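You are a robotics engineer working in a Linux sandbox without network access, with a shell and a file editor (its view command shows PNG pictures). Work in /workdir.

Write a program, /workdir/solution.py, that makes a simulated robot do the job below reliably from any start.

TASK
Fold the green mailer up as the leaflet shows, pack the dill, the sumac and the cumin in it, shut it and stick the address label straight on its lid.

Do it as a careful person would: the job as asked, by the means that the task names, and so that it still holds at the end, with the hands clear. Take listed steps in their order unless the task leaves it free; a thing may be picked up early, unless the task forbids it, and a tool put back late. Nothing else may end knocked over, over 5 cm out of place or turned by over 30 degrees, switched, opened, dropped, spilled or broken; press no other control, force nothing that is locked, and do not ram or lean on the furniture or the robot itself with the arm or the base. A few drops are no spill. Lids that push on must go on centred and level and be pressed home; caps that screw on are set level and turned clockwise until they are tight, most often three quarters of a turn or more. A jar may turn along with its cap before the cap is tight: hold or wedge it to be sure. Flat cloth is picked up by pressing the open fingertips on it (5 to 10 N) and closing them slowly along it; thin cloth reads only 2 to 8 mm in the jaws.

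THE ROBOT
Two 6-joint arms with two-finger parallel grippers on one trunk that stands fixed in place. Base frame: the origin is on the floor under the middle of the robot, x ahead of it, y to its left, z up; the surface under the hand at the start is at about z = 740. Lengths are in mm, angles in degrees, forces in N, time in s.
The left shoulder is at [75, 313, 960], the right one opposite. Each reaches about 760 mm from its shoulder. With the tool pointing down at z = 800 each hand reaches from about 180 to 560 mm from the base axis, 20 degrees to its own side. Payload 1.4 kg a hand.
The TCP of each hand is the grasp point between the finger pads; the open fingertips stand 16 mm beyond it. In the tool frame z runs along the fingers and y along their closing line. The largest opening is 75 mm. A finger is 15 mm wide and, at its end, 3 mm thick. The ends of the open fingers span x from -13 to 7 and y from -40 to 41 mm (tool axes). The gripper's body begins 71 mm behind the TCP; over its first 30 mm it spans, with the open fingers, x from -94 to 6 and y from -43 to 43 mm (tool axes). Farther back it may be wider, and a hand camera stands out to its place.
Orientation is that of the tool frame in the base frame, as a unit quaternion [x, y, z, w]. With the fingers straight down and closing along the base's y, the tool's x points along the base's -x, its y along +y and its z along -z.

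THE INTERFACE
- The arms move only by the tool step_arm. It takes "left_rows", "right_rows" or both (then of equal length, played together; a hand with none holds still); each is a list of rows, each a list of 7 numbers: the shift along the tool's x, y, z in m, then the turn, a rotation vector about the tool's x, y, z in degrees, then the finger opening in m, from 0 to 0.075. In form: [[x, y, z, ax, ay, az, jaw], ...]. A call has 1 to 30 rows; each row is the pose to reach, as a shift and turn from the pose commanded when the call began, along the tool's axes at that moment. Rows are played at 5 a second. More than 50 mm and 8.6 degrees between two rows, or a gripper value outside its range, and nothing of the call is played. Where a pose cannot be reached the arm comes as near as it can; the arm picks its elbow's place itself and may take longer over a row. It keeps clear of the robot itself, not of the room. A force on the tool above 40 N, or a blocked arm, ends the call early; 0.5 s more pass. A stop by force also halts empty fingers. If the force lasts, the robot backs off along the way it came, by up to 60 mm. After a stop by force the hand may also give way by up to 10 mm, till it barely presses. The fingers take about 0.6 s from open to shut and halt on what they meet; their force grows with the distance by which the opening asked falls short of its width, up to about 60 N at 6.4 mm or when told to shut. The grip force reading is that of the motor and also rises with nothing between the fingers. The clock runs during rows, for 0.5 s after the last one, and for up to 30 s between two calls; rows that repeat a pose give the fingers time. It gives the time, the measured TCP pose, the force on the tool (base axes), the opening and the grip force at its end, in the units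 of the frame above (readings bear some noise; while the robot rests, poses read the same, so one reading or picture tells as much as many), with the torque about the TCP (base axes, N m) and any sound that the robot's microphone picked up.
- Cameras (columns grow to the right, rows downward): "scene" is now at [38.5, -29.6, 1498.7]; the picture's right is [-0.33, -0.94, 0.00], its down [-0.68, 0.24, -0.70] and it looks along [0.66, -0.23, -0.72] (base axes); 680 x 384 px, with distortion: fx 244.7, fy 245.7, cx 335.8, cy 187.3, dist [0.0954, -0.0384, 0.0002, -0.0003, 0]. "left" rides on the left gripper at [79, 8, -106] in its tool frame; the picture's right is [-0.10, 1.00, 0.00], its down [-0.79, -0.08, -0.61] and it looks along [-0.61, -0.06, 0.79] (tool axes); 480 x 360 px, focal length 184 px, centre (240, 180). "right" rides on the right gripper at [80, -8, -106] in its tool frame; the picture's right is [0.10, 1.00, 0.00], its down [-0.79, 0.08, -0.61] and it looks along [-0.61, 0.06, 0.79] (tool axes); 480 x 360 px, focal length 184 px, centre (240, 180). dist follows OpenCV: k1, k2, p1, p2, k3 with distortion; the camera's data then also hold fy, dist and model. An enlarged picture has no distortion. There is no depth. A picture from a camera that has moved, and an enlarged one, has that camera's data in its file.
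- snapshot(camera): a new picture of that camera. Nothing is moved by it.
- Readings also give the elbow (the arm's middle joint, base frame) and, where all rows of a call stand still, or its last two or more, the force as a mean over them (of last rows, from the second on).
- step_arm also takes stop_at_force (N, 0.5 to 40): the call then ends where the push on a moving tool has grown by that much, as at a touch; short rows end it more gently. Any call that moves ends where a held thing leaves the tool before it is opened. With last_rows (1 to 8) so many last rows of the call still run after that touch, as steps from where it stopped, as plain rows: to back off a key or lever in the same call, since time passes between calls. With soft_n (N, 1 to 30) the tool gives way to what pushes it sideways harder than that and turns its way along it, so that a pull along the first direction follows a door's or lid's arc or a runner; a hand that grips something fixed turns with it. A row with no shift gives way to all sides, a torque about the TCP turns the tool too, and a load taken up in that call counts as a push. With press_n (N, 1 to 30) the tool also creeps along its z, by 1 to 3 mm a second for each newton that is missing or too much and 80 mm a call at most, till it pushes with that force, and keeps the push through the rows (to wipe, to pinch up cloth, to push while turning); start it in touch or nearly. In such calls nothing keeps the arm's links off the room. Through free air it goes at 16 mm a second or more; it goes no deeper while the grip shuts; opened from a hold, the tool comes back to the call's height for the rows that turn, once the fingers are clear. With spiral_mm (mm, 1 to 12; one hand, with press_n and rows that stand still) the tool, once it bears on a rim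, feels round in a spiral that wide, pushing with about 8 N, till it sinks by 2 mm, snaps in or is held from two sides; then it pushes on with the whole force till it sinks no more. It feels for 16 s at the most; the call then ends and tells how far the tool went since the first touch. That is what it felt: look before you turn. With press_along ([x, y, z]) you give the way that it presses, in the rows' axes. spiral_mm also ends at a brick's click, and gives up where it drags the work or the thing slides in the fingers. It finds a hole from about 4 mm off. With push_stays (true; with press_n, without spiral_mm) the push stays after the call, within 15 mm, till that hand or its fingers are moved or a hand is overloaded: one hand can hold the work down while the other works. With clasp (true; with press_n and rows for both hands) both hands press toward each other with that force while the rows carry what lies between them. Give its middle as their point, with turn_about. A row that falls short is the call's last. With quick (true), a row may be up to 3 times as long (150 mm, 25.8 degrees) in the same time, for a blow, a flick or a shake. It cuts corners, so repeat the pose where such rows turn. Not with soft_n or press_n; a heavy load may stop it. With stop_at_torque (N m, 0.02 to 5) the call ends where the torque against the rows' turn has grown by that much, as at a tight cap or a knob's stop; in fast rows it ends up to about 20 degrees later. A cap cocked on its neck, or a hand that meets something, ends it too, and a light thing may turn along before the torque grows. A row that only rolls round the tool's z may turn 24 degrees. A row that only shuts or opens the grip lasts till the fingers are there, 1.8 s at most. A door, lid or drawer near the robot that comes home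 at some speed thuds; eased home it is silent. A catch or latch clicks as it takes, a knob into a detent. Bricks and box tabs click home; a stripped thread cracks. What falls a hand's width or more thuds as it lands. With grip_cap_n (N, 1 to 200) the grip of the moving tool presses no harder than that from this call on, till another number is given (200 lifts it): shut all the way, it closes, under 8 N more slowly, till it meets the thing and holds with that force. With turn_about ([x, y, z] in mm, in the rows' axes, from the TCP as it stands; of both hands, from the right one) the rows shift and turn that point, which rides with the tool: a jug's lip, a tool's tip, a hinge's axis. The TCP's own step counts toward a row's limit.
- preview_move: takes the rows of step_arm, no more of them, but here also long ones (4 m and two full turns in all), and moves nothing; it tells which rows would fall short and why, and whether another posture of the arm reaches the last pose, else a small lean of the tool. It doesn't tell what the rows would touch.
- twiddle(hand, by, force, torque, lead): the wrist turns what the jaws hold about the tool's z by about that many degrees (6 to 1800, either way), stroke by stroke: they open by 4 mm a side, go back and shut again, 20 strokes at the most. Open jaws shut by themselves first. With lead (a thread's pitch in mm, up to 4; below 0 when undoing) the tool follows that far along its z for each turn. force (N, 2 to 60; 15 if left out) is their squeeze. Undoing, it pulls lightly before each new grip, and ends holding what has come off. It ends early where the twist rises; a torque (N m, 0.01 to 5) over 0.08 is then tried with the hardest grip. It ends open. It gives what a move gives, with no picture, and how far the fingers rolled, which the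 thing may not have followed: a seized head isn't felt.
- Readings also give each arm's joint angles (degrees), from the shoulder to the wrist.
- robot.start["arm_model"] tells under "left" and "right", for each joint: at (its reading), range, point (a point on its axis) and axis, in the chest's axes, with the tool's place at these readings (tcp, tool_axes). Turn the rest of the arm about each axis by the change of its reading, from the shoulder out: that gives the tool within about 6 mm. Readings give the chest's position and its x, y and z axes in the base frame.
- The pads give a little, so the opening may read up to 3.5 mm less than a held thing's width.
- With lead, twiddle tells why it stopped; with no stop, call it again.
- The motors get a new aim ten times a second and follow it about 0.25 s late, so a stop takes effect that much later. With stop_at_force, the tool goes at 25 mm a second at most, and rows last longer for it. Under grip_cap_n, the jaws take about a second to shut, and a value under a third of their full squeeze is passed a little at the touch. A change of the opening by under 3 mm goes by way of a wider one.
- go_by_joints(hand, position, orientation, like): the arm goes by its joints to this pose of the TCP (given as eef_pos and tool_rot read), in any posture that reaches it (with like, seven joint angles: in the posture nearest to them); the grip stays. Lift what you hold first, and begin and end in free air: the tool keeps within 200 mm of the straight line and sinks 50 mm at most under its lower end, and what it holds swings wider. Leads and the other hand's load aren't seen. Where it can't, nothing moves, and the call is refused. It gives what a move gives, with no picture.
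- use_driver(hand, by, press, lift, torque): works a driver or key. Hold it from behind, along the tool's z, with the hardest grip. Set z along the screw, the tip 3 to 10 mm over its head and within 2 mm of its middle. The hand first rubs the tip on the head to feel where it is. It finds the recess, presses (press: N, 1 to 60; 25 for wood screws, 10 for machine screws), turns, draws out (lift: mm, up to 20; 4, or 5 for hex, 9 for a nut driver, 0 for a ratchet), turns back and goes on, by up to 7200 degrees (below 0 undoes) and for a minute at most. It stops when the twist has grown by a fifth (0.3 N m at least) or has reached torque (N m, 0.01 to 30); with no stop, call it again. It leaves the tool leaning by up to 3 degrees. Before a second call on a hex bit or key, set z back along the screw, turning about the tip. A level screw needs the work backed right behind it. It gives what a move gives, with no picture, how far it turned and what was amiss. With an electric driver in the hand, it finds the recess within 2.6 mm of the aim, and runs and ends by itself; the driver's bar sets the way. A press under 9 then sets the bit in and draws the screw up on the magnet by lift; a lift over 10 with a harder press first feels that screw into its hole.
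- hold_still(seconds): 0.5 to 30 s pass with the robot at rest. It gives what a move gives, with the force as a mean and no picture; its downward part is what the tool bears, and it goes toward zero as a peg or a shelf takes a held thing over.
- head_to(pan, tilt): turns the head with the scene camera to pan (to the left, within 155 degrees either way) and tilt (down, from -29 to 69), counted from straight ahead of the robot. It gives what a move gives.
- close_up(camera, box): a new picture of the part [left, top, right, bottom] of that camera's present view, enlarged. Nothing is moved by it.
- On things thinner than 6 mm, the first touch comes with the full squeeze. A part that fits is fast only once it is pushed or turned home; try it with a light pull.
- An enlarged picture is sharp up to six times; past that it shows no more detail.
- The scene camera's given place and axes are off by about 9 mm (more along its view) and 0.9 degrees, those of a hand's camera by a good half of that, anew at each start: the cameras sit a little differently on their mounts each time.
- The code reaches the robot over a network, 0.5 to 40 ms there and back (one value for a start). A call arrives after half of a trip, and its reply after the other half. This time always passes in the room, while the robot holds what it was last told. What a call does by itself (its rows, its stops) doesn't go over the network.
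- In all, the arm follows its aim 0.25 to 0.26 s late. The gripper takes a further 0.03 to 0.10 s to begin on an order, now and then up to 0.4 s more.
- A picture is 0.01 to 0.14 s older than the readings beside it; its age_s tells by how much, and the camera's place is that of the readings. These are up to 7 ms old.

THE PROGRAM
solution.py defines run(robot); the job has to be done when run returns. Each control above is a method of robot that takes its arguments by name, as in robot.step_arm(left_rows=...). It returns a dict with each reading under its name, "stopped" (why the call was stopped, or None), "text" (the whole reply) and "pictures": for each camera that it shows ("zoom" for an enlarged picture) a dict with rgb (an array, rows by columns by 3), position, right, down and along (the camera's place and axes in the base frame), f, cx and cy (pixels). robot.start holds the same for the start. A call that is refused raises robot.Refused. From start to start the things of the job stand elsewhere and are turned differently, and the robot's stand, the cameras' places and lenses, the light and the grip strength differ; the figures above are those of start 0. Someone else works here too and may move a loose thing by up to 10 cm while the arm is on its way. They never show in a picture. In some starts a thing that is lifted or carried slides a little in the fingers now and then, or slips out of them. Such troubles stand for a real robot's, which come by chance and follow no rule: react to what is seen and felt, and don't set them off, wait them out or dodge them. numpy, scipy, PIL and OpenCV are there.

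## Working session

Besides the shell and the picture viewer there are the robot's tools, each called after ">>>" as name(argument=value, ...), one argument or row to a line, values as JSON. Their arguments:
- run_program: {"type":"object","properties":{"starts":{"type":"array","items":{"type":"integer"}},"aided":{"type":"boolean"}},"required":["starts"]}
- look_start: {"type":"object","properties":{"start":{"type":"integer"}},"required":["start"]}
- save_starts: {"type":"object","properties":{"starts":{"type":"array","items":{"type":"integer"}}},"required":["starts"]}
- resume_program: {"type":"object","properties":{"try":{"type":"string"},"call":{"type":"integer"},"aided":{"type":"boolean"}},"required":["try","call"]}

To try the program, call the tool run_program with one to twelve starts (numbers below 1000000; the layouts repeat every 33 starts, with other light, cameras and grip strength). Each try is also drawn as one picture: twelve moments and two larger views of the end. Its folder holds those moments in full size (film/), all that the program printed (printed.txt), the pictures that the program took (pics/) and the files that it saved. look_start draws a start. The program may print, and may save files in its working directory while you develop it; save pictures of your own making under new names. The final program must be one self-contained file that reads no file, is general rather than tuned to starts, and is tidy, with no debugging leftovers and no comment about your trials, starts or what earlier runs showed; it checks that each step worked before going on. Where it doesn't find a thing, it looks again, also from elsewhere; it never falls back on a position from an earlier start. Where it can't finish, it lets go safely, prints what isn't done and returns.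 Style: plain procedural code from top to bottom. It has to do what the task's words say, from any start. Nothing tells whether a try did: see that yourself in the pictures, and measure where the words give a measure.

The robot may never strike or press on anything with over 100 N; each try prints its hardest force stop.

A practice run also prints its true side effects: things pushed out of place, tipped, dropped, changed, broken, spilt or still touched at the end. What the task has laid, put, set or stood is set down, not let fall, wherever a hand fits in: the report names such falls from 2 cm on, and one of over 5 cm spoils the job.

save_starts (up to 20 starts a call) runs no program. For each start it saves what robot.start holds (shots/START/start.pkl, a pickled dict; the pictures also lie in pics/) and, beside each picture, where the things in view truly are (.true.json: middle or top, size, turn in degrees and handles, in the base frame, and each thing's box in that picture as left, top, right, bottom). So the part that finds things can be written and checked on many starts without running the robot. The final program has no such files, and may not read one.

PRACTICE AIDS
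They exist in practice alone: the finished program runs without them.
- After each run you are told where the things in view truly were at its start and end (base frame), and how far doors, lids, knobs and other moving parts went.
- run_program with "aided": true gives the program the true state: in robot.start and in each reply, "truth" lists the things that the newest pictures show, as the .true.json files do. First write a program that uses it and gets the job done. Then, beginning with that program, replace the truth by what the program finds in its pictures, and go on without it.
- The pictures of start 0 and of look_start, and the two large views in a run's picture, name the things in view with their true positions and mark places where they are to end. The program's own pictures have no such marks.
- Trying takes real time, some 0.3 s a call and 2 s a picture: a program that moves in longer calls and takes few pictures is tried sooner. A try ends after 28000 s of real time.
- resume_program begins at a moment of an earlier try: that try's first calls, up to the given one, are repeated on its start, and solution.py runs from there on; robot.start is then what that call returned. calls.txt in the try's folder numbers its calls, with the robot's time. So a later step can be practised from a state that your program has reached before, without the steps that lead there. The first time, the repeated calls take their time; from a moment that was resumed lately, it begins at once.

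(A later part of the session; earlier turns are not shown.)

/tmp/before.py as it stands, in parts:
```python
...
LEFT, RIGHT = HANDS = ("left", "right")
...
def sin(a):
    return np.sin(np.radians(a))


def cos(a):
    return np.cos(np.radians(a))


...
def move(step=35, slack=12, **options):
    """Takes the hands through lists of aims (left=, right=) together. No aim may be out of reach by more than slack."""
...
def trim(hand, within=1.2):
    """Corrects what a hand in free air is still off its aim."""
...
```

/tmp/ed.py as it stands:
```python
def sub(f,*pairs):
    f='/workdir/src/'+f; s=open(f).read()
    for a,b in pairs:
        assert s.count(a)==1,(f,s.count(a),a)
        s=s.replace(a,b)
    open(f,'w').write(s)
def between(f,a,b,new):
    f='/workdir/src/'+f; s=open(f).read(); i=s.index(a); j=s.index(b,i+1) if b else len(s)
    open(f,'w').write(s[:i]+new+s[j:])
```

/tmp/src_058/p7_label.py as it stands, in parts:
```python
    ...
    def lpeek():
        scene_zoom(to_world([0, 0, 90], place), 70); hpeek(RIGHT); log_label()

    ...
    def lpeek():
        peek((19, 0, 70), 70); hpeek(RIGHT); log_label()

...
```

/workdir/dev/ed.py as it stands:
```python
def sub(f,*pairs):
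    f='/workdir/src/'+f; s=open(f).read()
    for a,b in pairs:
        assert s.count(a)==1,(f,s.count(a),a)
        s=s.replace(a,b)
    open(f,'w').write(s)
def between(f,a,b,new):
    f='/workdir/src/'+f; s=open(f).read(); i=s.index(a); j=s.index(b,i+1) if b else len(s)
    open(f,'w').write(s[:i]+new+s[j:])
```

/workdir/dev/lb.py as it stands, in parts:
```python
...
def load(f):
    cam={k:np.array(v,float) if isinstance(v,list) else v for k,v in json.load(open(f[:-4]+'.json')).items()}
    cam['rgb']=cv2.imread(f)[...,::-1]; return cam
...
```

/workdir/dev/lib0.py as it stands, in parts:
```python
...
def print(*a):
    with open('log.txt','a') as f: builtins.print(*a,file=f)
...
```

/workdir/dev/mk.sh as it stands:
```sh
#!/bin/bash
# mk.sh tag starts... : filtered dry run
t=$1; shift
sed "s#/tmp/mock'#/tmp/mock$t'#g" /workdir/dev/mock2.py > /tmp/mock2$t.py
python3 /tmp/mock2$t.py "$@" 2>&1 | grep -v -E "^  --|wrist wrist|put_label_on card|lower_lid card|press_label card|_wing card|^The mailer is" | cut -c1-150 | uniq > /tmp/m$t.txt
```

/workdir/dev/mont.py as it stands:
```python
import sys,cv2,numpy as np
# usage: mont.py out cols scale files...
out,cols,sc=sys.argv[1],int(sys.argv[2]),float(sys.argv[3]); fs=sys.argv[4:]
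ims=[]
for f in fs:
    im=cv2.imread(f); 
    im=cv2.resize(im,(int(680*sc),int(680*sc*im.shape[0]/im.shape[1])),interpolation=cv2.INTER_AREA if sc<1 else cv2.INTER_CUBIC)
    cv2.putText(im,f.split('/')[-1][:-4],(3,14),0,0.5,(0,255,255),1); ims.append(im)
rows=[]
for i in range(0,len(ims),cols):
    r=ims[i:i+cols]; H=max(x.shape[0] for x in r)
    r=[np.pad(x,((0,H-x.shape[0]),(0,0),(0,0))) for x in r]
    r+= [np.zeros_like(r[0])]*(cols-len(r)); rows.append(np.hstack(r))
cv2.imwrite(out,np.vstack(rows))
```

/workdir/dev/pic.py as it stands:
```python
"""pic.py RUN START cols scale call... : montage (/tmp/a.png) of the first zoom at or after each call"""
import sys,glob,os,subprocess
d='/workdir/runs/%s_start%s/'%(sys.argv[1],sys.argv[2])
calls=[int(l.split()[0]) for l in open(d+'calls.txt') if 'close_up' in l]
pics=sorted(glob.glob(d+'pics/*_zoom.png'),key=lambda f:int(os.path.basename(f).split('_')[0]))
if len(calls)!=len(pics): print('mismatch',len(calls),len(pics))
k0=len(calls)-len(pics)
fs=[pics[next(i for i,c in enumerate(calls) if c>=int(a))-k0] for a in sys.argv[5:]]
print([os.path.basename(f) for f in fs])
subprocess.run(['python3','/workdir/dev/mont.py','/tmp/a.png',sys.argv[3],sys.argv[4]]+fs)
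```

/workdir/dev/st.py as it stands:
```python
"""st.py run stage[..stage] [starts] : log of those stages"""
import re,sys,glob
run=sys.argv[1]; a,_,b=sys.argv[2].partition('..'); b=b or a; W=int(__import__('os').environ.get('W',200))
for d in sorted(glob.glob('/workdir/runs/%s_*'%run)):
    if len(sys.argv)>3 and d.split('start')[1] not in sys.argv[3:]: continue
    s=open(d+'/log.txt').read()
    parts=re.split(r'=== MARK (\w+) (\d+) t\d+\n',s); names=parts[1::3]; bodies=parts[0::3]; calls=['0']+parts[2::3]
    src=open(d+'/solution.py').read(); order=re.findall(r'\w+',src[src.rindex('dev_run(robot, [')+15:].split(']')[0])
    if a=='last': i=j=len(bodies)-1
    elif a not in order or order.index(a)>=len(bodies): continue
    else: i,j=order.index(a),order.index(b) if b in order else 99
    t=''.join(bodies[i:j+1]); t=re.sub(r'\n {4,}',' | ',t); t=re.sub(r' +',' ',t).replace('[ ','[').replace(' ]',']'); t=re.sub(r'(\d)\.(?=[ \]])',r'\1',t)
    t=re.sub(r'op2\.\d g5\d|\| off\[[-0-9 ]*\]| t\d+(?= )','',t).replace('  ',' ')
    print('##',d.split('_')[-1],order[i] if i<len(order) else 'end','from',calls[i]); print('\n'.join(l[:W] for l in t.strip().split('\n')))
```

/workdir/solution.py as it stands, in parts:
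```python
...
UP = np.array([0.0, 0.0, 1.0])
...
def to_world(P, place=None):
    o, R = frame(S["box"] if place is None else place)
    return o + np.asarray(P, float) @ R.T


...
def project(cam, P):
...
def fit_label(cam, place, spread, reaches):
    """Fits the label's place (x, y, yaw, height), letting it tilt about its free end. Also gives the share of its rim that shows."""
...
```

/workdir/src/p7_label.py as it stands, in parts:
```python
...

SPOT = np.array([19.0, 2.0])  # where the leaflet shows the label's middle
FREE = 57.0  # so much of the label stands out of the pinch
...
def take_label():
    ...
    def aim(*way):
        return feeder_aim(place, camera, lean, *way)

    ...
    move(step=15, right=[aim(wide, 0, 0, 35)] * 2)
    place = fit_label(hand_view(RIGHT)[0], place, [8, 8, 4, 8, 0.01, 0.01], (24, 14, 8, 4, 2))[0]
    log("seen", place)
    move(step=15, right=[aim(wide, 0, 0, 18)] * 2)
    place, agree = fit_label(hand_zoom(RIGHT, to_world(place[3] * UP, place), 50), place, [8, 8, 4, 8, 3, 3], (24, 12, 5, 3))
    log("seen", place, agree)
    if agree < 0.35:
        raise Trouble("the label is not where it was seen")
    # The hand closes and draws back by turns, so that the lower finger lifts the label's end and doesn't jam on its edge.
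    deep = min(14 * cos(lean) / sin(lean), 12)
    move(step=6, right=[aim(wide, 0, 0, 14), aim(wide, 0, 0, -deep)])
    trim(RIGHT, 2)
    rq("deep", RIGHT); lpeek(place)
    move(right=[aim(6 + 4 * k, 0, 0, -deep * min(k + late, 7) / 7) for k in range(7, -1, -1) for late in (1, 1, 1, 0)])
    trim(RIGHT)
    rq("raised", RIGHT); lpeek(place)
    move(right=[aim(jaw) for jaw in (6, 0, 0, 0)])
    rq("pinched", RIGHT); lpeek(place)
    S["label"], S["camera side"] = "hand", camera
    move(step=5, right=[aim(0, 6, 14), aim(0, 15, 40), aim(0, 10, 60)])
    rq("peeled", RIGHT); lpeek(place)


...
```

View /tmp/a.png

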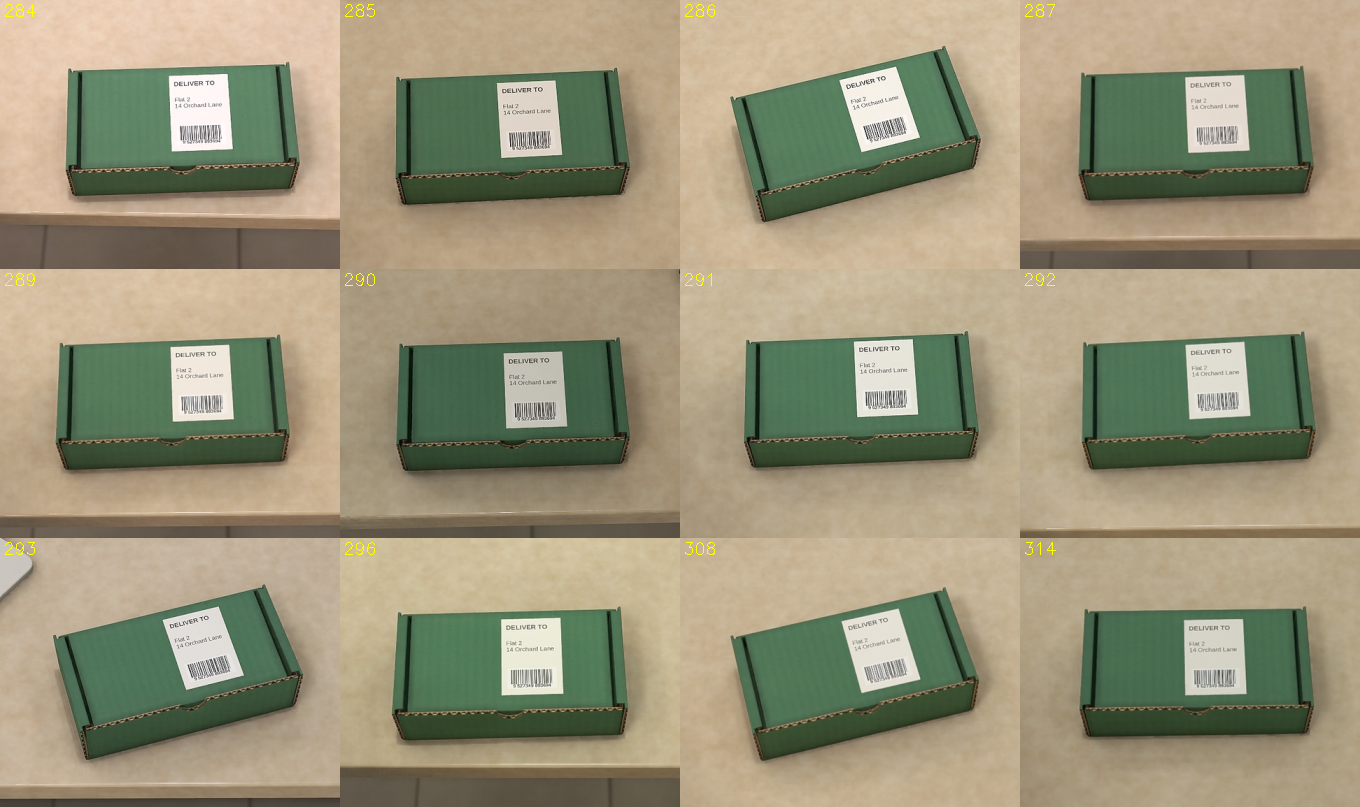

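View /tmp/b.png

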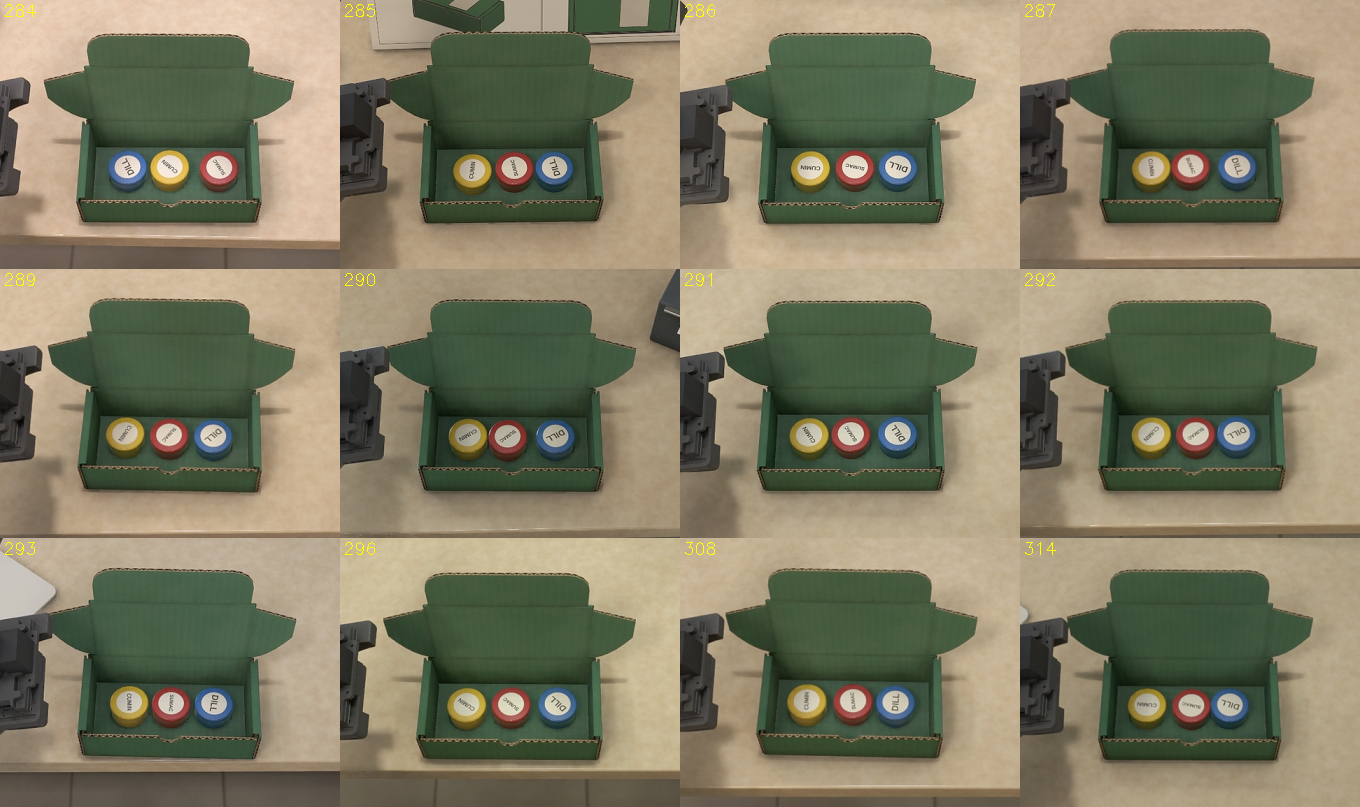

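```bash
cd /workdir; ls runs/078_start290/pics | grep png | tail -26 | tr '\n' ' '; sed -n '478,530p' runs/078_start290/calls.txt | tr '\n' ';'; P=runs/078_start290/pics; python3 dev/mont.py /tmp/a.png 3 0.7 $(ls $P/*.png | awk -F/ '{n=substr($NF,1,3)+0; if (n>=483 && n<=526) print}' | grep -v scene) $(ls runs/078_start291/pics/*zoom.png | tail -1)
```

```text
444_zoom.png 457_zoom.png 459_zoom.png 479_zoom.png 480_zoom.png 482_scene.png 483_zoom.png 486_right.png 488_right.png 489_zoom.png 497_zoom.png 499_zoom.png 501_zoom.png 503_scene.png 504_zoom.png 507_zoom.png 509_scene.png 510_zoom.png 513_right.png 515_right.png 516_zoom.png 525_zoom.png 526_zoom.png 539_zoom.png 554_zoom.png 555_zoom.png 478 779.7 s step_arm;479 781.1 s step_arm;480 781.8 s step_arm;481 785.0 s step_arm;482 788.1 s step_arm;483 789.7 s step_arm;484 790.8 s step_arm;485 792.7 s step_arm;486 794.4 s step_arm;487 796.2 s step_arm;488 800.0 s step_arm;489 800.0 s close_up;490 801.2 s step_arm;491 801.9 s step_arm;492 802.7 s step_arm;493 809.3 s step_arm;494 815.8 s step_arm;495 820.3 s step_arm;496 827.2 s step_arm;497 833.7 s step_arm;498 838.6 s step_arm;499 845.3 s step_arm;500 851.8 s step_arm;501 857.3 s step_arm;502 860.5 s step_arm;503 860.5 s close_up;504 861.2 s close_up;
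```

View /tmp/a.png

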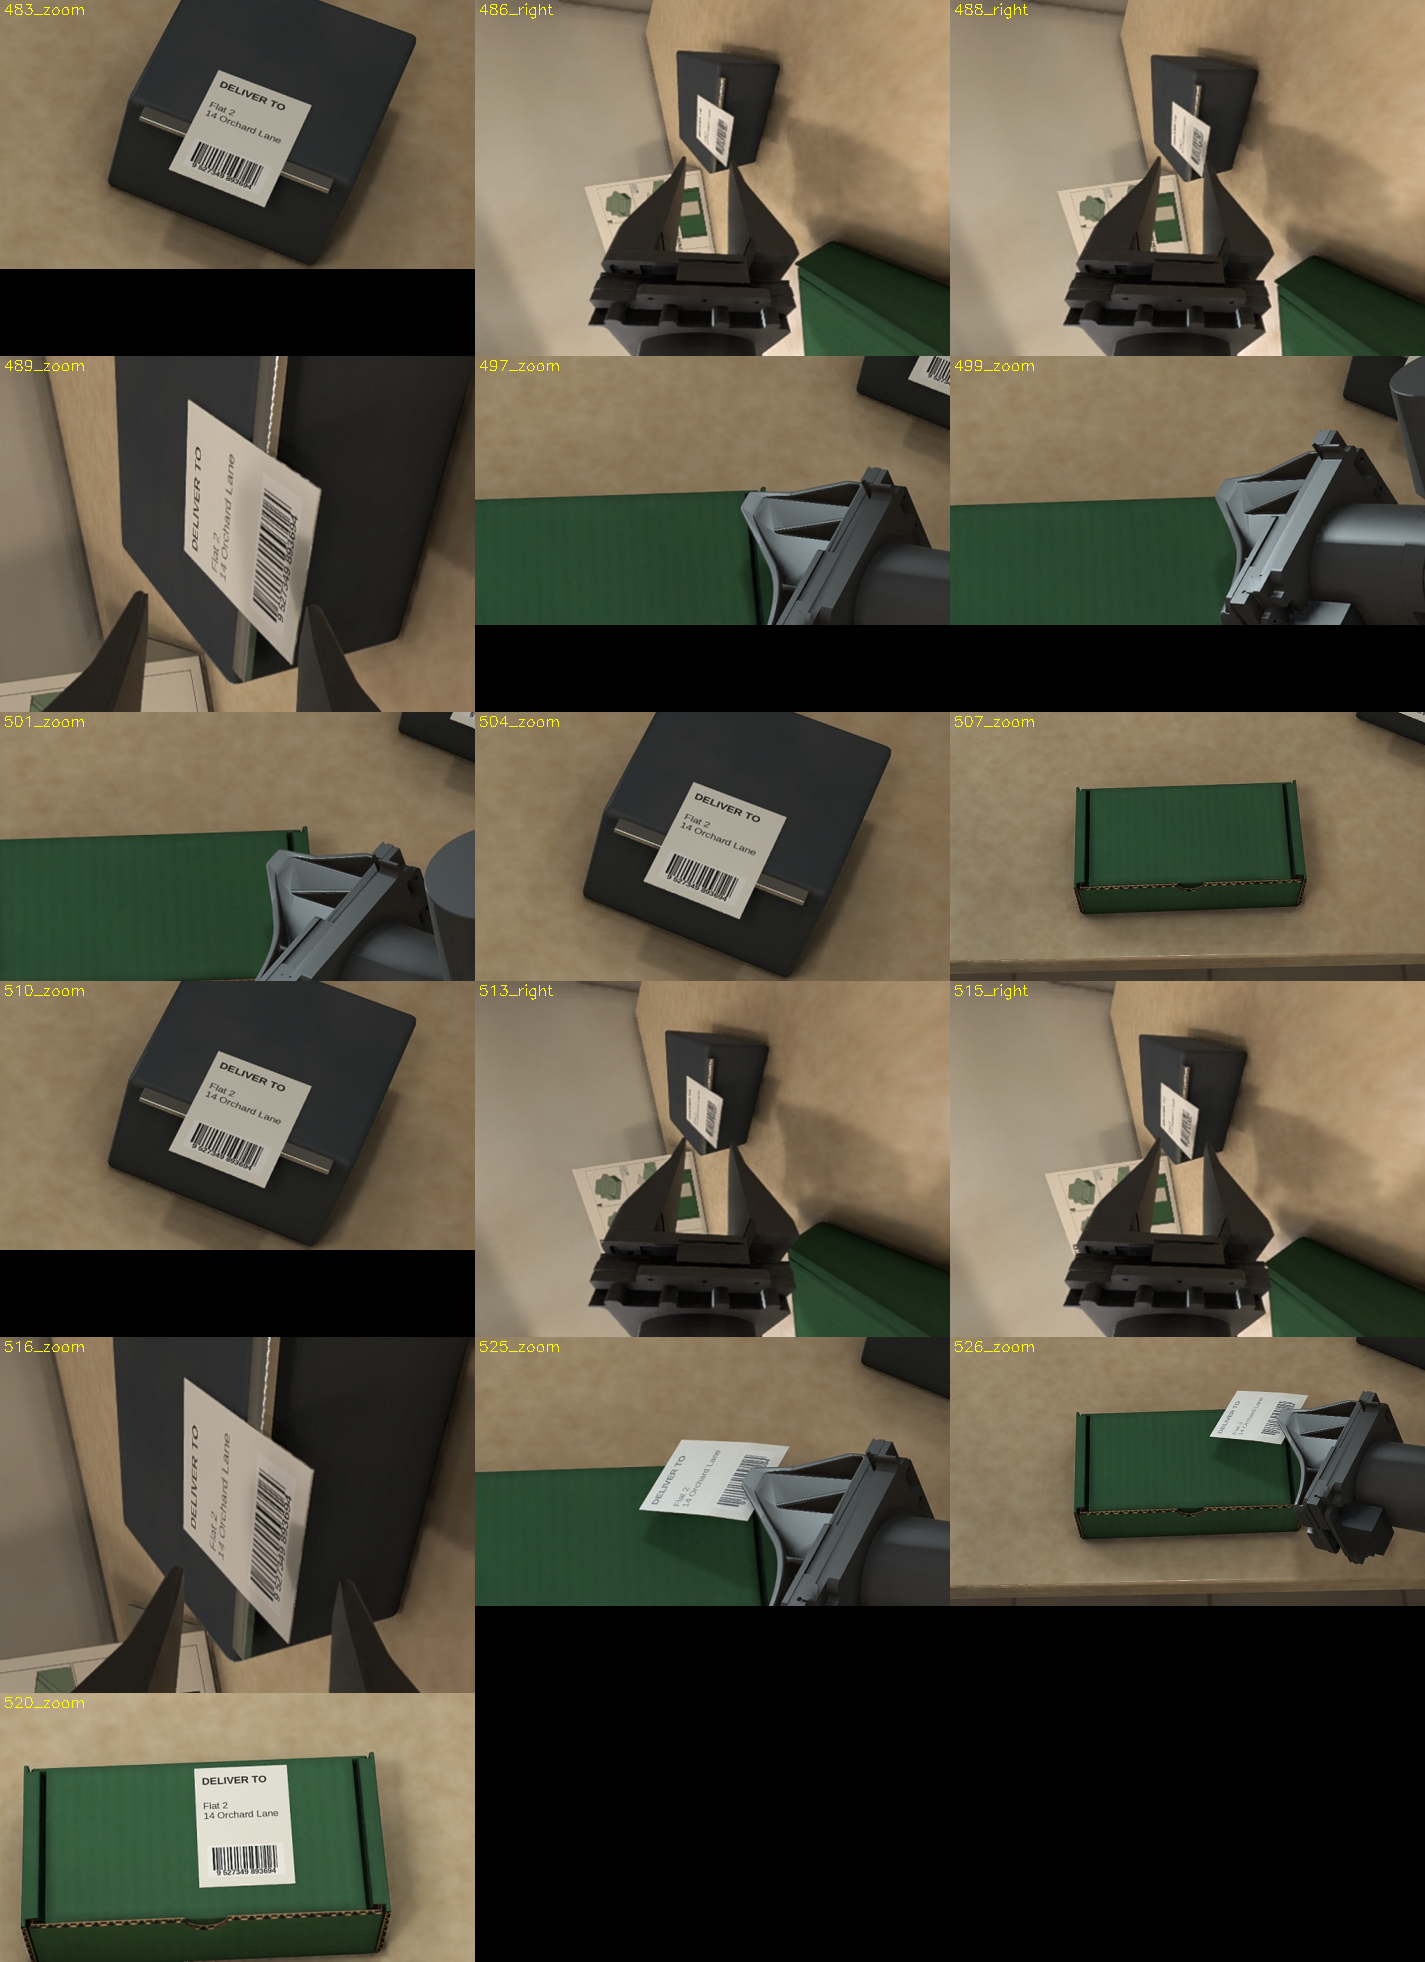

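```bash
cd /workdir; cat > dev/margin.py <<'EOF'
import sys,glob,cv2,numpy as np
T=[]
for run in sys.argv[1:]:
  for d in sorted(glob.glob(f'/workdir/runs/{run}_start*')):
    if 'Not done' in open(d+'/printed.txt').read(): continue
    im=cv2.imread(sorted(glob.glob(d+'/pics/*_zoom.png'))[-1]).astype(np.float32); b,g,r=cv2.split(cv2.GaussianBlur(im,(0,0),1))
    green=(g>1.25*r).astype(np.uint8); n,l=cv2.connectedComponents(1-green); h,w=l.shape
    m=(l==l[h//2,w//2])&(r>0.6*np.median(r[h//2-30:h//2+30,w//2-30:w//2+30]))
    c=max(cv2.findContours(m.astype(np.uint8),0,1)[0],key=cv2.contourArea); q=cv2.approxPolyDP(cv2.convexHull(c),12,True)[:,0].astype(np.float32)
    if len(q)!=4: print(d,len(q)); continue
    e=q-q.mean(0); q=q[np.argsort(np.arctan2(e[:,1],e[:,0]))]
    H=cv2.getPerspectiveTransform(q,np.float32([[-25,-35],[25,-35],[25,35],[-25,35]])*4+np.float32([520,260]))
    W=cv2.warpPerspective(im,H,(900,520)); G=W[...,1]>1.25*W[...,2]
    def back(x): return (110-np.argmin(G[110::-1,x-20:x+20].mean(1)>0.5)) if G[110,x] else 116-np.argmin(G[116::-1,x-20:x+20].mean(1)>0.5)
    col=W[410:,560:620,1].mean(1); front=2.5+np.argmax((col<0.75*col[0])|(G[410:,560:620].mean(1)<0.7))/4
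    b0,b1=back(260),back(660)
    print(d[-12:],'back %.1f front %.1f skew %.1f'%((120-back(520))/4,front,np.degrees(np.arctan2(b1-b0,400)))); T.append(((120-back(520))/4,front))
print(np.mean(T,0),np.std(T,0))
EOF
python3 dev/margin.py 075 078; sed -n '/^# -* finding the label/,/^# -* getting ready/p' solution.py; sed -n '/^def across_rim/,/^def rectangle/p' solution.py; cat runs/078_start290/pics/489_zoom.json
```

```text
075_start265 back 6.5 front 13.8 skew -0.4
075_start266 back 2.5 front 16.8 skew -1.0
075_start268 back 8.0 front 12.0 skew 0.0
075_start269 back 6.2 front 14.8 skew 0.3
075_start270 back 7.8 front 11.5 skew 0.4
075_start273 back 8.5 front 11.2 skew 0.0
075_start274 back 8.8 front 10.2 skew 0.3
075_start276 back 6.5 front 14.0 skew 1.0
075_start277 back 8.0 front 11.8 skew 0.1
075_start278 back 4.8 front 15.2 skew 0.9
075_start282 back 6.8 front 12.8 skew -0.6
078_start284 back 8.0 front 13.0 skew 0.6
078_start285 back 8.0 front 12.0 skew 0.3
078_start286 back 6.8 front 13.0 skew -0.3
078_start287 back 5.5 front 14.5 skew 1.1
078_start289 back 6.0 front 13.8 skew 0.0
078_start290 back 10.5 front 10.0 skew 0.6
078_start291 back 4.0 front 16.5 skew 0.4
078_start292 back 5.8 front 14.8 skew 0.7
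078_start293 back 8.5 front 11.0 skew -0.3
078_start296 back 7.5 front 13.0 skew 0.3
078_start308 back 8.5 front 11.5 skew -0.9
078_start314 back 9.8 front 9.8 skew 0.7
[ 7.08695652 12.90217391] [1.80067725 1.9106952 ]
# ---------------------------------------------------------------- finding the label

FEEDER = 75.0  # the label's height over the table
LABEL = np.array([(25, 35, 0), (-25, 35, 0), (-25, -35, 0), (25, -35, 0)], float)


def paper(cam, P, size):
    """How much like white paper each pixel is near the point P, with print up to size across wiped out."""
    pixels = size * cam["f"] / np.linalg.norm(P - cam["position"])
    light = cv2.GaussianBlur(cam["rgb"].astype(np.float32).min(2), (0, 0), 0.6)
    light = cv2.morphologyEx(light, cv2.MORPH_CLOSE, np.ones((int(pixels) | 1,) * 2))
    white = np.percentile(sample(light, project(cam, P + rectangle(24, 24)[0])[None]), 70)
    return np.clip(light / (white + 1), 0, 1)


def fit_label(cam, place, spread, reaches):
    """Fits the label's place (x, y, yaw, height), letting it tilt about its free end. Also gives the share of its rim that shows."""
    (P, N), end = rectangle(50, 70), np.array([0, -25, 0])

    def rim(x):
        return to_world((P - end) @ turn(*x[4:], 0).T + end + x[3] * UP, x), N @ frame(x)[1].T

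    x, agree = fit_rim(cam, paper(cam, to_world(place[3] * UP, place), 3), rim, [*place, 0, 0], spread, reaches)
    return x[:4], agree


def search_label(cam):
    """The three likeliest places of the white label on the front of its dark feeder, right of the mailer."""
    light = cv2.morphologyEx(from_above(cam, TABLE + FEEDER, 2).min(2), cv2.MORPH_CLOSE, np.ones((5, 5))) + 1
    light = np.clip(np.log(light / np.percentile(light[140:280, 100:320], 60)), -0.5, 0.3)
    light[:60] = light[:, 320:] = 0
    for _ in range(3):
        place = best_match(light, LABEL, range(-140, -39, 5), 12, 2, LABEL * [2.2, 1.6, 0] + [0, 47, 0])[0]
        yield place
        cv2.circle(light, (int(place[1] + 700) // 2, int(place[0] - 100) // 2), 22, -0.2, -1)


def see_label(place, reach):
    """The label near a place (x, y, yaw, height) in an enlarged picture from the head, and the share of its rim that shows."""
    return fit_label(scene_zoom(to_world(place[3] * UP, place), 70), place, [20, 20, 20, 0.01, 0.01, 0.01], (reach, 8, 3))


def find_label():
    """The label's place on its feeder as (x, y, yaw, height). Where it doesn't show, the right hand moves aside."""
    for look in range(3):
        if look:
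            travel(right=[raised(S["aim"][RIGHT], 40), (parked if look == 1 else aside)(RIGHT, S["aim"][RIGHT][2])])
        for rough in search_label(scene_view()):
            place, agree = see_label([*rough, FEEDER], 16)
            if agree > 0.6:
                return place
    raise Trouble("the label was not found")


# ---------------------------------------------------------------- getting ready
def across_rim(cam, image, P, N, s):
    """Samples the image across a rim, at s pixels outward from its points P, whose outward normals are N.

    Gives the points' pixels, the rim's normals in the picture, the samples and which points are in view.
    """
    uv = project(cam, P)
    along = project(cam, P + np.cross(UP, N)) - uv
    normal = along[:, ::-1] * [1, -1] / (np.linalg.norm(along, axis=1)[:, None] + 1e-9)
    normal *= np.sign(((project(cam, P + N) - uv) * normal).sum(1))[:, None]
    seen = (uv > 6).all(1) & (uv < np.array(image.shape[1::-1]) - 6).all(1) & ((P - cam["position"]) @ cam["along"] > 30)
    return uv, normal, sample(image, uv[:, None] + s[None, :, None] * normal[:, None]), seen


def fit_rim(cam, image, rim, x, spread, reaches):
    """Fits x, so that the points of rim(x) lie where the image, scaled from 0 to 1, falls off outward.

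    Gives x and the share of the rim that agrees.
    """
    x = guess = np.array(x, float)
    for reach in reaches:
        s = np.arange(-reach - 2, reach + 2.1, 0.5)
        uv, normal, profile, seen = across_rim(cam, image, *rim(x), s)
        fall = cv2.blur(profile[:, :-6] - profile[:, 6:], (3, 1))
        best = (fall * (1 - 0.5 * np.abs(s[3:-3]) / (reach + 1))).argmax(1)
        ok = seen & (fall[np.arange(len(uv)), best] > 0.2)
        if ok.sum() < 10:
            return x, 0
        found = uv + s[3:-3][best, None] * normal

        def misfit(x):
            return ((project(cam, rim(x)[0]) - found) * normal).sum(1)[ok]

        x = least_squares(lambda x: np.r_[misfit(x), (x - guess) / spread / 2], x, loss="cauchy", f_scale=max(0.5, reach / 6)).x
    return x, (np.abs(misfit(x)) < 1.2).sum() / len(uv)


def rectangle(width, depth, count=12):
{"position": [372.2, -227.8, 896.7], "right": [-0.4563, 0.1831, -0.8708], "down": [-0.1374, 0.9524, 0.2722], "along": [0.8792, 0.2438, -0.4095], "f": 649.6, "cx": 243.5, "cy": 315.9, "age_s": 0.027}
```

```bash
cd /workdir; cat > /tmp/t_lab.py <<'EOF'
import runpy, json, glob, numpy as np, cv2, sys
G=runpy.run_path('/workdir/solution.py'); G=G['run'].__globals__
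globals().update({k:v for k,v in G.items() if not k.startswith('__')})
np.set_printoptions(precision=1,suppress=True,linewidth=200)
def cam(f):
    c={k:(np.array(v,float) if isinstance(v,list) else v) for k,v in json.load(open(f[:-4]+'.json')).items()}
    c['rgb']=cv2.imread(f)[...,::-1].copy(); return c
D='/workdir/runs/078_start290/pics/'
def true_place(z,guess):
    best=None
    for dz in (-12,-6,0,6,12):
        for dy in (-12,-6,0,6,12):
            p=guess+[0,dy,0,dz]
            for _ in range(2): p,a=fit_label(z,p,[8,8,4,8,3,3],(24,12,5,3))
            if best is None or a>best[1]: best=p,a
            if a>0.92: return best
    return best
if __name__=='__main__':
  for w,z in (('486_right','489_zoom'),('513_right','516_zoom')):
    w,z=cam(D+w+'.png'),cam(D+z+'.png')
    ray=z['along']+(240-z['cx'])/z['f']*z['right']+(180-z['cy'])/z['f']*z['down']
    p,a=true_place(z,np.array([535,-222,-118,75.])); print('true',p,a,'zoom f',z['f'],'dist',np.linalg.norm(to_world(p[3]*UP,p)-z['position']),'px',project(z,to_world(p[3]*UP,p)))
    rng=np.random.default_rng(0)
    for k in range(14):
        d=rng.normal(0,[4,4,1.5,4])
        p1,a1=fit_label(w,p+d,[8,8,4,8,.01,.01],(24,14,8,4,2))
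        p2,a2=fit_label(z,p1,[8,8,4,8,3,3],(24,12,5,3))
        print(d,p1-p,round(a1,2),p2-p,round(a2,2))
EOF
python3 /tmp/t_lab.py; sed -n '/^def enlarged/,/^def on_hand/p' solution.py
```

```text
true [ 538.8 -221.6 -118.4   72. ] 0.9375 zoom f 649.6 dist 186.96064978349884 px [239.6 173.3]
[ 0.5 -0.5  1.   0.4] [-3.6  2.3 -0.3  1.1] 0.98 [ 0.  -0.2  0.4 -0. ] 0.98
[-2.1  1.4  2.   3.8] [-3.6  2.3 -0.3  1.1] 0.98 [ 0.2 -0.2  0.4 -0.1] 0.98
[-2.8 -5.1 -0.9  0.2] [-4.1  2.3 -0.5  1.4] 0.98 [ 0.2 -0.2  0.4 -0.1] 0.98
[-9.3 -0.9 -1.9 -2.9] [-3.6  2.3 -0.2  1.1] 0.98 [ 0.1 -0.2  0.5 -0. ] 0.98
[-2.2 -1.3  0.6  4.2] [-3.9  2.3 -0.3  1.2] 0.98 [ 0.2 -0.2  0.5 -0.1] 0.98
[-0.5  5.5 -1.   1.4] [-3.8  2.3 -0.4  1.2] 0.98 [ 0.2 -0.2  0.5 -0.1] 0.98
[ 3.6  0.4 -1.1 -3.7] [-3.7  2.3 -0.2  1.1] 0.98 [ 0.1 -0.2  0.5 -0.1] 0.98
[-1.8  0.9 -1.5 -0.8] [-3.8  2.3 -0.3  1.2] 0.98 [ 0.2 -0.2  0.4 -0.1] 0.98
[-0.6  2.2  0.3  1.4] [-3.6  2.3 -0.1  1.1] 0.98 [ 0.2 -0.2  0.5 -0.1] 0.98
[-2.6 -0.5  1.2  6. ] [-3.9  2.2 -0.4  1.3] 0.98 [ 0.1 -0.2  0.5 -0. ] 0.98
[-5.   6.1  2.   3.1] [-3.6  2.4 -0.1  1. ] 0.98 [ 0.1 -0.2  0.5 -0. ] 0.98
[ 1.1 -1.3  2.2  7.8] [-3.6  2.3 -0.2  1.1] 0.98 [ 0.2 -0.2  0.4 -0.1] 0.98
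[ 7.2  5.3  0.5 -4.8] [-3.6  2.4 -0.   1.1] 0.98 [ 0.1 -0.2  0.5 -0. ] 0.98
[-0.   2.6 -1.9  1.6] [-3.5  2.3 -0.1  1. ] 0.98 [ 0.2 -0.2  0.5 -0.1] 0.98
true [ 537.9 -222.3 -117.9   72.5] 0.9791666666666666 zoom f 637.1 dist 182.6737392616671 px [235.6 171. ]
[ 0.5 -0.5  1.   0.4] [-2.4  2.5 -1.1  0.3] 0.98 [ 0.2 -0.  -0.1 -0.1] 0.98
[-2.1  1.4  2.   3.8] [-2.8  2.5 -1.   0.5] 0.98 [ 0.2 -0.  -0.  -0.1] 0.98
[-2.8 -5.1 -0.9  0.2] [-2.7  2.4 -1.   0.4] 0.98 [ 0.3 -0.   0.  -0.1] 0.98
[-9.3 -0.9 -1.9 -2.9] [-2.5  2.5 -1.1  0.3] 0.98 [ 0.1 -0.  -0.  -0. ] 0.98
[-2.2 -1.3  0.6  4.2] [-2.8  2.4 -1.   0.5] 0.98 [ 0.1 -0.  -0.1 -0.1] 0.98
[-0.5  5.5 -1.   1.4] [-2.4  2.5 -1.   0.3] 0.98 [ 0. -0. -0. -0.] 0.98
[ 3.6  0.4 -1.1 -3.7] [-2.5  2.5 -1.   0.3] 0.98 [ 0.1 -0.  -0.1 -0. ] 0.98
[-1.8  0.9 -1.5 -0.8] [-2.5  2.4 -1.   0.3] 0.98 [ 0.1 -0.  -0.  -0. ] 0.98
[-0.6  2.2  0.3  1.4] [-2.5  2.5 -1.   0.3] 0.98 [ 0.1 -0.  -0.  -0.1] 0.98
[-2.6 -0.5  1.2  6. ] [-2.6  2.4 -1.   0.3] 0.98 [ 0.1 -0.  -0.  -0.1] 0.98
[-5.   6.1  2.   3.1] [-2.7  2.5 -0.9  0.4] 0.98 [ 0.1 -0.  -0.  -0.1] 0.98
[ 1.1 -1.3  2.2  7.8] [-2.8  2.4 -1.   0.5] 0.98 [ 0.1 -0.  -0.  -0.1] 0.98
[ 7.2  5.3  0.5 -4.8] [-2.5  2.5 -0.9  0.4] 0.98 [ 0.1  0.   0.  -0.1] 0.98
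[-0.   2.6 -1.9  1.6] [-2.7  2.5 -1.   0.5] 0.98 [ 0.1 -0.  -0.  -0. ] 0.98
def enlarged(name, cam, P, radius):
    """An enlarged picture of what lies within radius of the point P, by the camera of that name, which sees as cam does."""
    height, width = cam["rgb"].shape[:2]
    u, v = project(cam, P)
    down = min(height / 2, radius * cam["f"] / np.linalg.norm(P - cam["position"]))
    across = down * width / height
    u, v = np.clip(u, across, width - across), np.clip(v, down, height - down)
    return ask("close_up", camera=name, box=[int(u - across), int(v - down), int(u + across), int(v + down)])["pictures"]["zoom"]


def scene_zoom(P, radius):
    return shifted(enlarged("scene", shifted(S["wide"], S["head"]), P, radius), S["head"])


def hand_zoom(hand, P, radius):
    return on_hand(hand, enlarged(hand, hand_view(hand)[0], P, radius), joints(hand))


def hand_view(hand):
    cam = ask("snapshot", camera=hand)["pictures"][hand]
    return on_hand(hand, cam, joints(hand)), cam


def on_hand(hand, cam, q, cal=None):
```

```bash
cd /workdir/runs/078_start290; for f in 486_right 488_right 513_right 515_right; do cut -c1-170 pics/$f.json; echo; done; sed -n '436,480p' calls.txt | tr '\n' ';'; cd /workdir; python3 dev/build.py all; timeout 250 dev/mk.sh a 26; tail -12 /tmp/ma.txt; python3 dev/final.py; cmp solution.py backup/final078.py; grep -h -E "^label \[.*\] [0-9]+ [0-9]+$" runs/0[67]*/log.txt | awk '{print $NF, $(NF-1)}' | sort | uniq -c; grep -E "^label \[ *5[23].* -2[12].* -11[789]" runs/0[67]*/log.txt
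```

```text
{"position": [363.5, -217.9, 902.6], "right": [-0.4594, 0.1851, -0.8687], "down": [-0.1395, 0.9509, 0.2763], "along": [0.8773, 0.2482, -0.411], "f": 184.1, "cx": 240.0, "

{"position": [372.2, -227.9, 896.7], "right": [-0.4564, 0.1831, -0.8708], "down": [-0.1373, 0.9524, 0.2721], "along": [0.8791, 0.2437, -0.4095], "f": 184.1, "cx": 240.0, 

{"position": [364.0, -218.5, 898.2], "right": [-0.4923, 0.1852, -0.8506], "down": [-0.1356, 0.9489, 0.2852], "along": [0.8599, 0.2557, -0.4419], "f": 184.1, "cx": 240.0, 

{"position": [373.4, -228.9, 891.6], "right": [-0.4898, 0.1822, -0.8526], "down": [-0.1357, 0.9501, 0.281], "along": [0.8613, 0.2533, -0.4405], "f": 184.1, "cx": 240.0, "

436 714.0 s step_arm;437 714.0 s snapshot;438 715.0 s step_arm;439 715.0 s snapshot;440 715.0 s close_up;441 716.8 s step_arm;442 717.6 s step_arm;443 724.4 s step_arm;444 725.3 s step_arm;445 726.6 s step_arm;446 730.2 s step_arm;447 734.4 s step_arm;448 734.4 s close_up;449 736.5 s step_arm;450 736.5 s close_up;451 738.8 s step_arm;452 738.8 s close_up;453 744.2 s step_arm;454 744.2 s snapshot;455 744.4 s close_up;456 745.2 s go_by_joints;457 745.9 s go_by_joints;458 745.9 s close_up;459 748.0 s step_arm;460 748.1 s snapshot;461 748.3 s close_up;462 752.1 s step_arm;463 753.7 s step_arm;464 753.7 s snapshot;465 754.6 s step_arm;466 754.6 s snapshot;467 754.6 s close_up;468 756.4 s step_arm;469 763.6 s step_arm;470 764.5 s step_arm;471 765.2 s step_arm;472 765.9 s step_arm;473 767.4 s step_arm;474 771.0 s step_arm;475 775.2 s step_arm;476 775.2 s close_up;477 775.3 s close_up;478 779.7 s step_arm;479 781.1 s step_arm;480 781.8 s step_arm;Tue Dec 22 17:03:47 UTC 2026
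START 26
Trouble in lower_lid: the fingers slipped off the lid's edge.
Not done: lowering the lid, shutting the lid, putting the label on, pressing the label down.
calls 228 clock 536
unused top: []
2255 lines; longest 135 ; over 140: 0
      2 40 180
      1 45 0
      6 45 180
     27 50 0
      2 50 180
      8 55 0
      6 55 180
     45 60 0
     21 60 180
runs/065_start59/log.txt:label [ 527.8 -212.1 -118.7   75. ] 0 60
runs/070_start224/log.txt:label [ 537.5 -218.1 -118.3   75. ] 0 60
```

```bash
cd /workdir; grep -h "TEXT" runs/07[035]_start*/log.txt | sed -E 's/^ *#[0-9]+ TEXT //; s/[0-9]+(\.[0-9]+)?/N/g' | cut -c1-170 | sort | uniq -c | sort -rn | head -20; grep -h -o -E "short by [0-9.]+ mm[^;(]{0,25}" runs/0[67]*_start*/log.txt | sort | uniq -c | sort -k4 -n | head -20
```

```text
     66 heard: click
     31 stopped in row N (left hand): the held thing left the tool; the commanded pose is now the measured one
     30 stopped in row N (right hand): the held thing left the tool; the commanded pose is now the measured one
      1 short by 0.0 mm and 3.0 degrees)
      1 short by 0.0 mm and 4.0 degrees)
      2 short by 6.0 mm and 1.0 degrees)
      1 short by 8.0 mm and 1.0 degrees)
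      1 short by 21.0 mm and 0.0 degrees)
      1 short by 26.0 mm and 2.0 degrees)
      1 short by 27.0 mm and 2.0 degrees)
```

```bash
cd /workdir; cat > dev/lz.py <<'EOF'
import glob,json,sys,numpy as np
for run in sys.argv[1:]:
  for d in sorted(glob.glob(f'/workdir/runs/{run}_start*')):
    for f in sorted(glob.glob(d+'/pics/*_right.json')):
        n=int(f.split('/')[-1][:3]); z=d+'/pics/%03d_zoom.json'%(n+1)
        if n>300 and glob.glob(z):
            c=json.load(open(z))
            if c['position'][2]<1200:
                print(d[-12:],n,'lean %.1f'%np.degrees(np.arcsin(abs(c['right'][2]))),'label across the jaws %.1f mm'%((240-c['cx'])/3.5*-np.sign(c['right'][2])),'side',int(np.sign(c['right'][2])))
EOF
python3 dev/lz.py 075 078
```

```text
075_start265 554 lean 61.9 label across the jaws 0.5 mm side -1
075_start266 555 lean 60.4 label across the jaws -0.5 mm side -1
075_start268 576 lean 54.1 label across the jaws -0.0 mm side 1
075_start269 554 lean 58.6 label across the jaws -6.3 mm side -1
075_start270 555 lean 54.1 label across the jaws -3.0 mm side -1
075_start273 585 lean 58.9 label across the jaws -3.5 mm side -1
075_start274 591 lean 60.1 label across the jaws -9.1 mm side -1
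075_start276 609 lean 60.4 label across the jaws -6.9 mm side -1
075_start277 580 lean 62.0 label across the jaws -8.0 mm side 1
075_start278 539 lean 61.7 label across the jaws 2.0 mm side -1
075_start282 591 lean 61.0 label across the jaws -5.9 mm side 1
078_start284 550 lean 51.1 label across the jaws -12.5 mm side -1
078_start285 502 lean 56.0 label across the jaws -9.3 mm side -1
078_start286 481 lean 46.7 label across the jaws -6.9 mm side 1
078_start287 511 lean 63.0 label across the jaws -2.0 mm side -1
078_start289 483 lean 61.6 label across the jaws -11.8 mm side -1
078_start290 488 lean 60.6 label across the jaws -1.0 mm side -1
078_start290 515 lean 58.5 label across the jaws -10.9 mm side -1
078_start291 481 lean 57.0 label across the jaws -7.4 mm side -1
078_start292 475 lean 52.4 label across the jaws -3.5 mm side -1
078_start293 540 lean 60.1 label across the jaws -2.6 mm side 1
078_start296 462 lean 61.1 label across the jaws 2.7 mm side -1
078_start308 485 lean 61.0 label across the jaws -6.5 mm side 1
078_start314 472 lean 63.6 label across the jaws 0.0 mm side -1
```

```bash
cd /workdir; python3 - <<'EOF'
exec(open('dev/ed.py').read())
sub('p7_label.py',('SPOT = np.array([19.0, 2.0])','SPOT = np.array([19.0, 0.0])'),
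('''    # The hand closes and draws back by turns, so that the lower finger lifts the label's end and doesn't jam on its edge.
    deep = min(14 * cos(lean) / sin(lean), 12)
    move(step=6, right=[aim(wide, 0, 0, 14), aim(wide, 0, 0, -deep)])
    trim(RIGHT, 2)
    rq("deep", RIGHT); lpeek(place)
''','''    deep = min(14 * cos(lean) / sin(lean), 12)
    for back in (16, -deep):
        move(step=6, right=[aim(wide, 0, 0, back)])
        trim(RIGHT, 2)
    rq("deep", RIGHT); lpeek(place)
    # The hand closes and draws back by turns, so that the lower finger lifts the label's end and doesn't jam on its edge.
'''))
EOF
W=220 python3 dev/st.py 075 left_ears 282 | tail -30; head -5 runs/075_start282/log.txt; grep -l "ear crease" runs/0[67]*/printed.txt | xargs grep -H "ear crease" | cut -c1-120
```

```text
## start282 left_ears from 135
look#143 171/7 box[378 -33 -92]
#143 hold R[61 -52 25] e[2 -1 -1] F[1 0 8] 
#146 behind L[-119 75 10] e[-1 -1 -1] F[0 4 -2]
#147 half L[-95 14 21] e[2 -9 -1] F[0 1 2]
#150 peak L[-65 37 23] e[0 2 4] F[-1 -2 2] R[62 -53 25] e[2 -1 -1] F[1 0 8] | look#154 172/5 left back ear=22
#154 let L[-178 26 106] e[-3 1 4] F[1 0 -2]
TROUBLE #154 left_ears the left back ear crease stands at only 22 degrees | look#162 269/2 left back ear=19 box[374 -34 -93] | look#167 168/12 back=77 box[379 -37 -96]
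#167 hold R[59 -51 24] e[-1 2 -2] F[1 -1 10] | look#169 167/11 box[375 -28 -90]
#172 behind L[-125 66 12] e[0 0 -1] F[-1 3 -2]
#173 half L[-96 15 19] e[1 -7 -4] F[-1 0 2]
#176 peak L[-65 35 21] e[0 -1 1] F[-2 -3 1] R[58 -53 25] e[0 -1 -1] F[-1 1 7] | look#180 178/12 back=66 left back ear=85
#180 let L[-175 27 104] e[0 -1 2] F[0 -1 -2]
#183 behind L[-118 -73 11] e[0 1 1] F[1 0 -2]
#184 half L[-100 -17 25] e[0 -3 4] F[-2 -4 2]
#187 peak L[-69 -35 19] e[-3 -7 1] F[-2 1 2] R[59 -52 24] e[1 -1 -2] F[-1 0 7] | look#191 166/11 left front ear=87
#191 let L[-183 -23 103] e[-2 0 3] F[0 -1 -1]
frame [ 467.   -52.3 -122.6] true None head [-4.   6.   0.4 -0.4 -0.2 -0.1] edge 314.6 0.7
     dill [480 248 748] 0.80 
     sumac [459 329 748] 0.63 
     cumin [437 410 748] 0.72 
     label [452 -412 -55 75] 0.92 
runs/065_start52/printed.txt:Trouble in left_ears: the left front ear crease stands at only 58 degrees.
runs/069_start179/printed.txt:Trouble in left_ears: the left back ear crease stands at only 29 degrees.
runs/075_start282/printed.txt:Trouble in left_ears: the left back ear crease stands at only 22 degrees.
runs/078_start293/printed.txt:Trouble in left_ears: the left back ear crease stands at only 18 degrees.
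```

```bash
cd /workdir; python3 dev/pic.py 075 282 3 0.66 134 143 146 147 148 150 154 172 173 2>&1 | tail -3; W=220 python3 dev/st.py 075 left_ears 265 266 268 | grep -E "^##|behind" | cut -c1-100;  W=220 python3 dev/st.py 075 crease_back 282 | tail -5; W=220 python3 dev/st.py 069 left_ears 179 | head -8
```

```text
['161_zoom.png', '170_zoom.png', '176_zoom.png', '176_zoom.png', '176_zoom.png', '179_zoom.png', '183_zoom.png', '205_zoom.png', '205_zoom.png']
## start265 left_ears from 142
#152 behind L[-118 75 11] e[0 -1 0] F[-1 5 -2]
#163 behind L[-118 -73 10] e[0 1 0] F[0 3 -2]
## start266 left_ears from 144
#153 behind L[-118 77 11] e[0 1 0] F[0 4 -2]
#165 behind L[-117 -73 11] e[1 1 0] F[1 2 1]
## start268 left_ears from 137
#146 behind L[-117 77 10] e[1 1 0] F[0 -1 -2]
#157 behind L[-119 -74 11] e[-1 -1 0] F[2 3 -1]
## start282 crease_back from 125
#129 held L[-51 187 74] e[1 3 2] F[-1 -8 2] R[175 -3 1] e[-1 2 -2] F[1 0 24] op20.1 g0
#131 peak L[-52 -76 93] e[0 0 -2] F[-1 1 3] R[175 -3 1] e[-1 2 -2] F[0 -1 24] op20.1 g0 | look#135 268/4 back=80
#135 let L[-188 -49 112] e[2 1 2] F[1 3 0] R[186 -55 111] e[1 -4 1] F[-1 4 0] op20.1 g0
## start179 left_ears from 141
look#146 171/14 box[373 7 -93]
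#146 hold R[59 -52 27] e[-1 2 1] F[-2 1 12] 
#150 behind L[-118 76 10] e[0 0 0] F[0 4 -1]
#151 half L[-95 14 22] e[2 -9 -1] F[0 1 4]
#154 peak L[-63 36 22] e[2 0 2] F[1 -1 0] R[59 -52 27] e[-1 2 1] F[0 0 10] | look#158 171/13 back=75 left back ear=29
#158 let L[-174 28 104] e[0 1 2] F[-1 0 -2]
TROUBLE #158 left_ears the left back ear crease stands at only 29 degrees | look#168 175/0 box[371 7 -94] | look#171 176/15 box[377 3 -97]
```

```bash
cd /workdir; python3 dev/final.py; diff backup/final078.py solution.py; rm -rf backup/src079; cp -r src backup/src079; cp solution.py backup/final079.py
```

```text
unused top: []
2256 lines; longest 135 ; over 140: 0
2029c2029
< SPOT = np.array([19.0, 2.0])  # where the leaflet shows the label's middle
---
> SPOT = np.array([19.0, 0.0])  # where the leaflet shows the label's middle
2082d2081
<     # The hand closes and draws back by turns, so that the lower finger lifts the label's end and doesn't jam on its edge.
2084,2085c2083,2086
<     move(step=6, right=[aim(wide, 0, 0, 14), aim(wide, 0, 0, -deep)])
<     trim(RIGHT, 2)
---
>     for back in (16, -deep):
>         move(step=6, right=[aim(wide, 0, 0, back)])
>         trim(RIGHT, 2)
>     # The hand closes and draws back by turns, so that the lower finger lifts the label's end and doesn't jam on its edge.
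```

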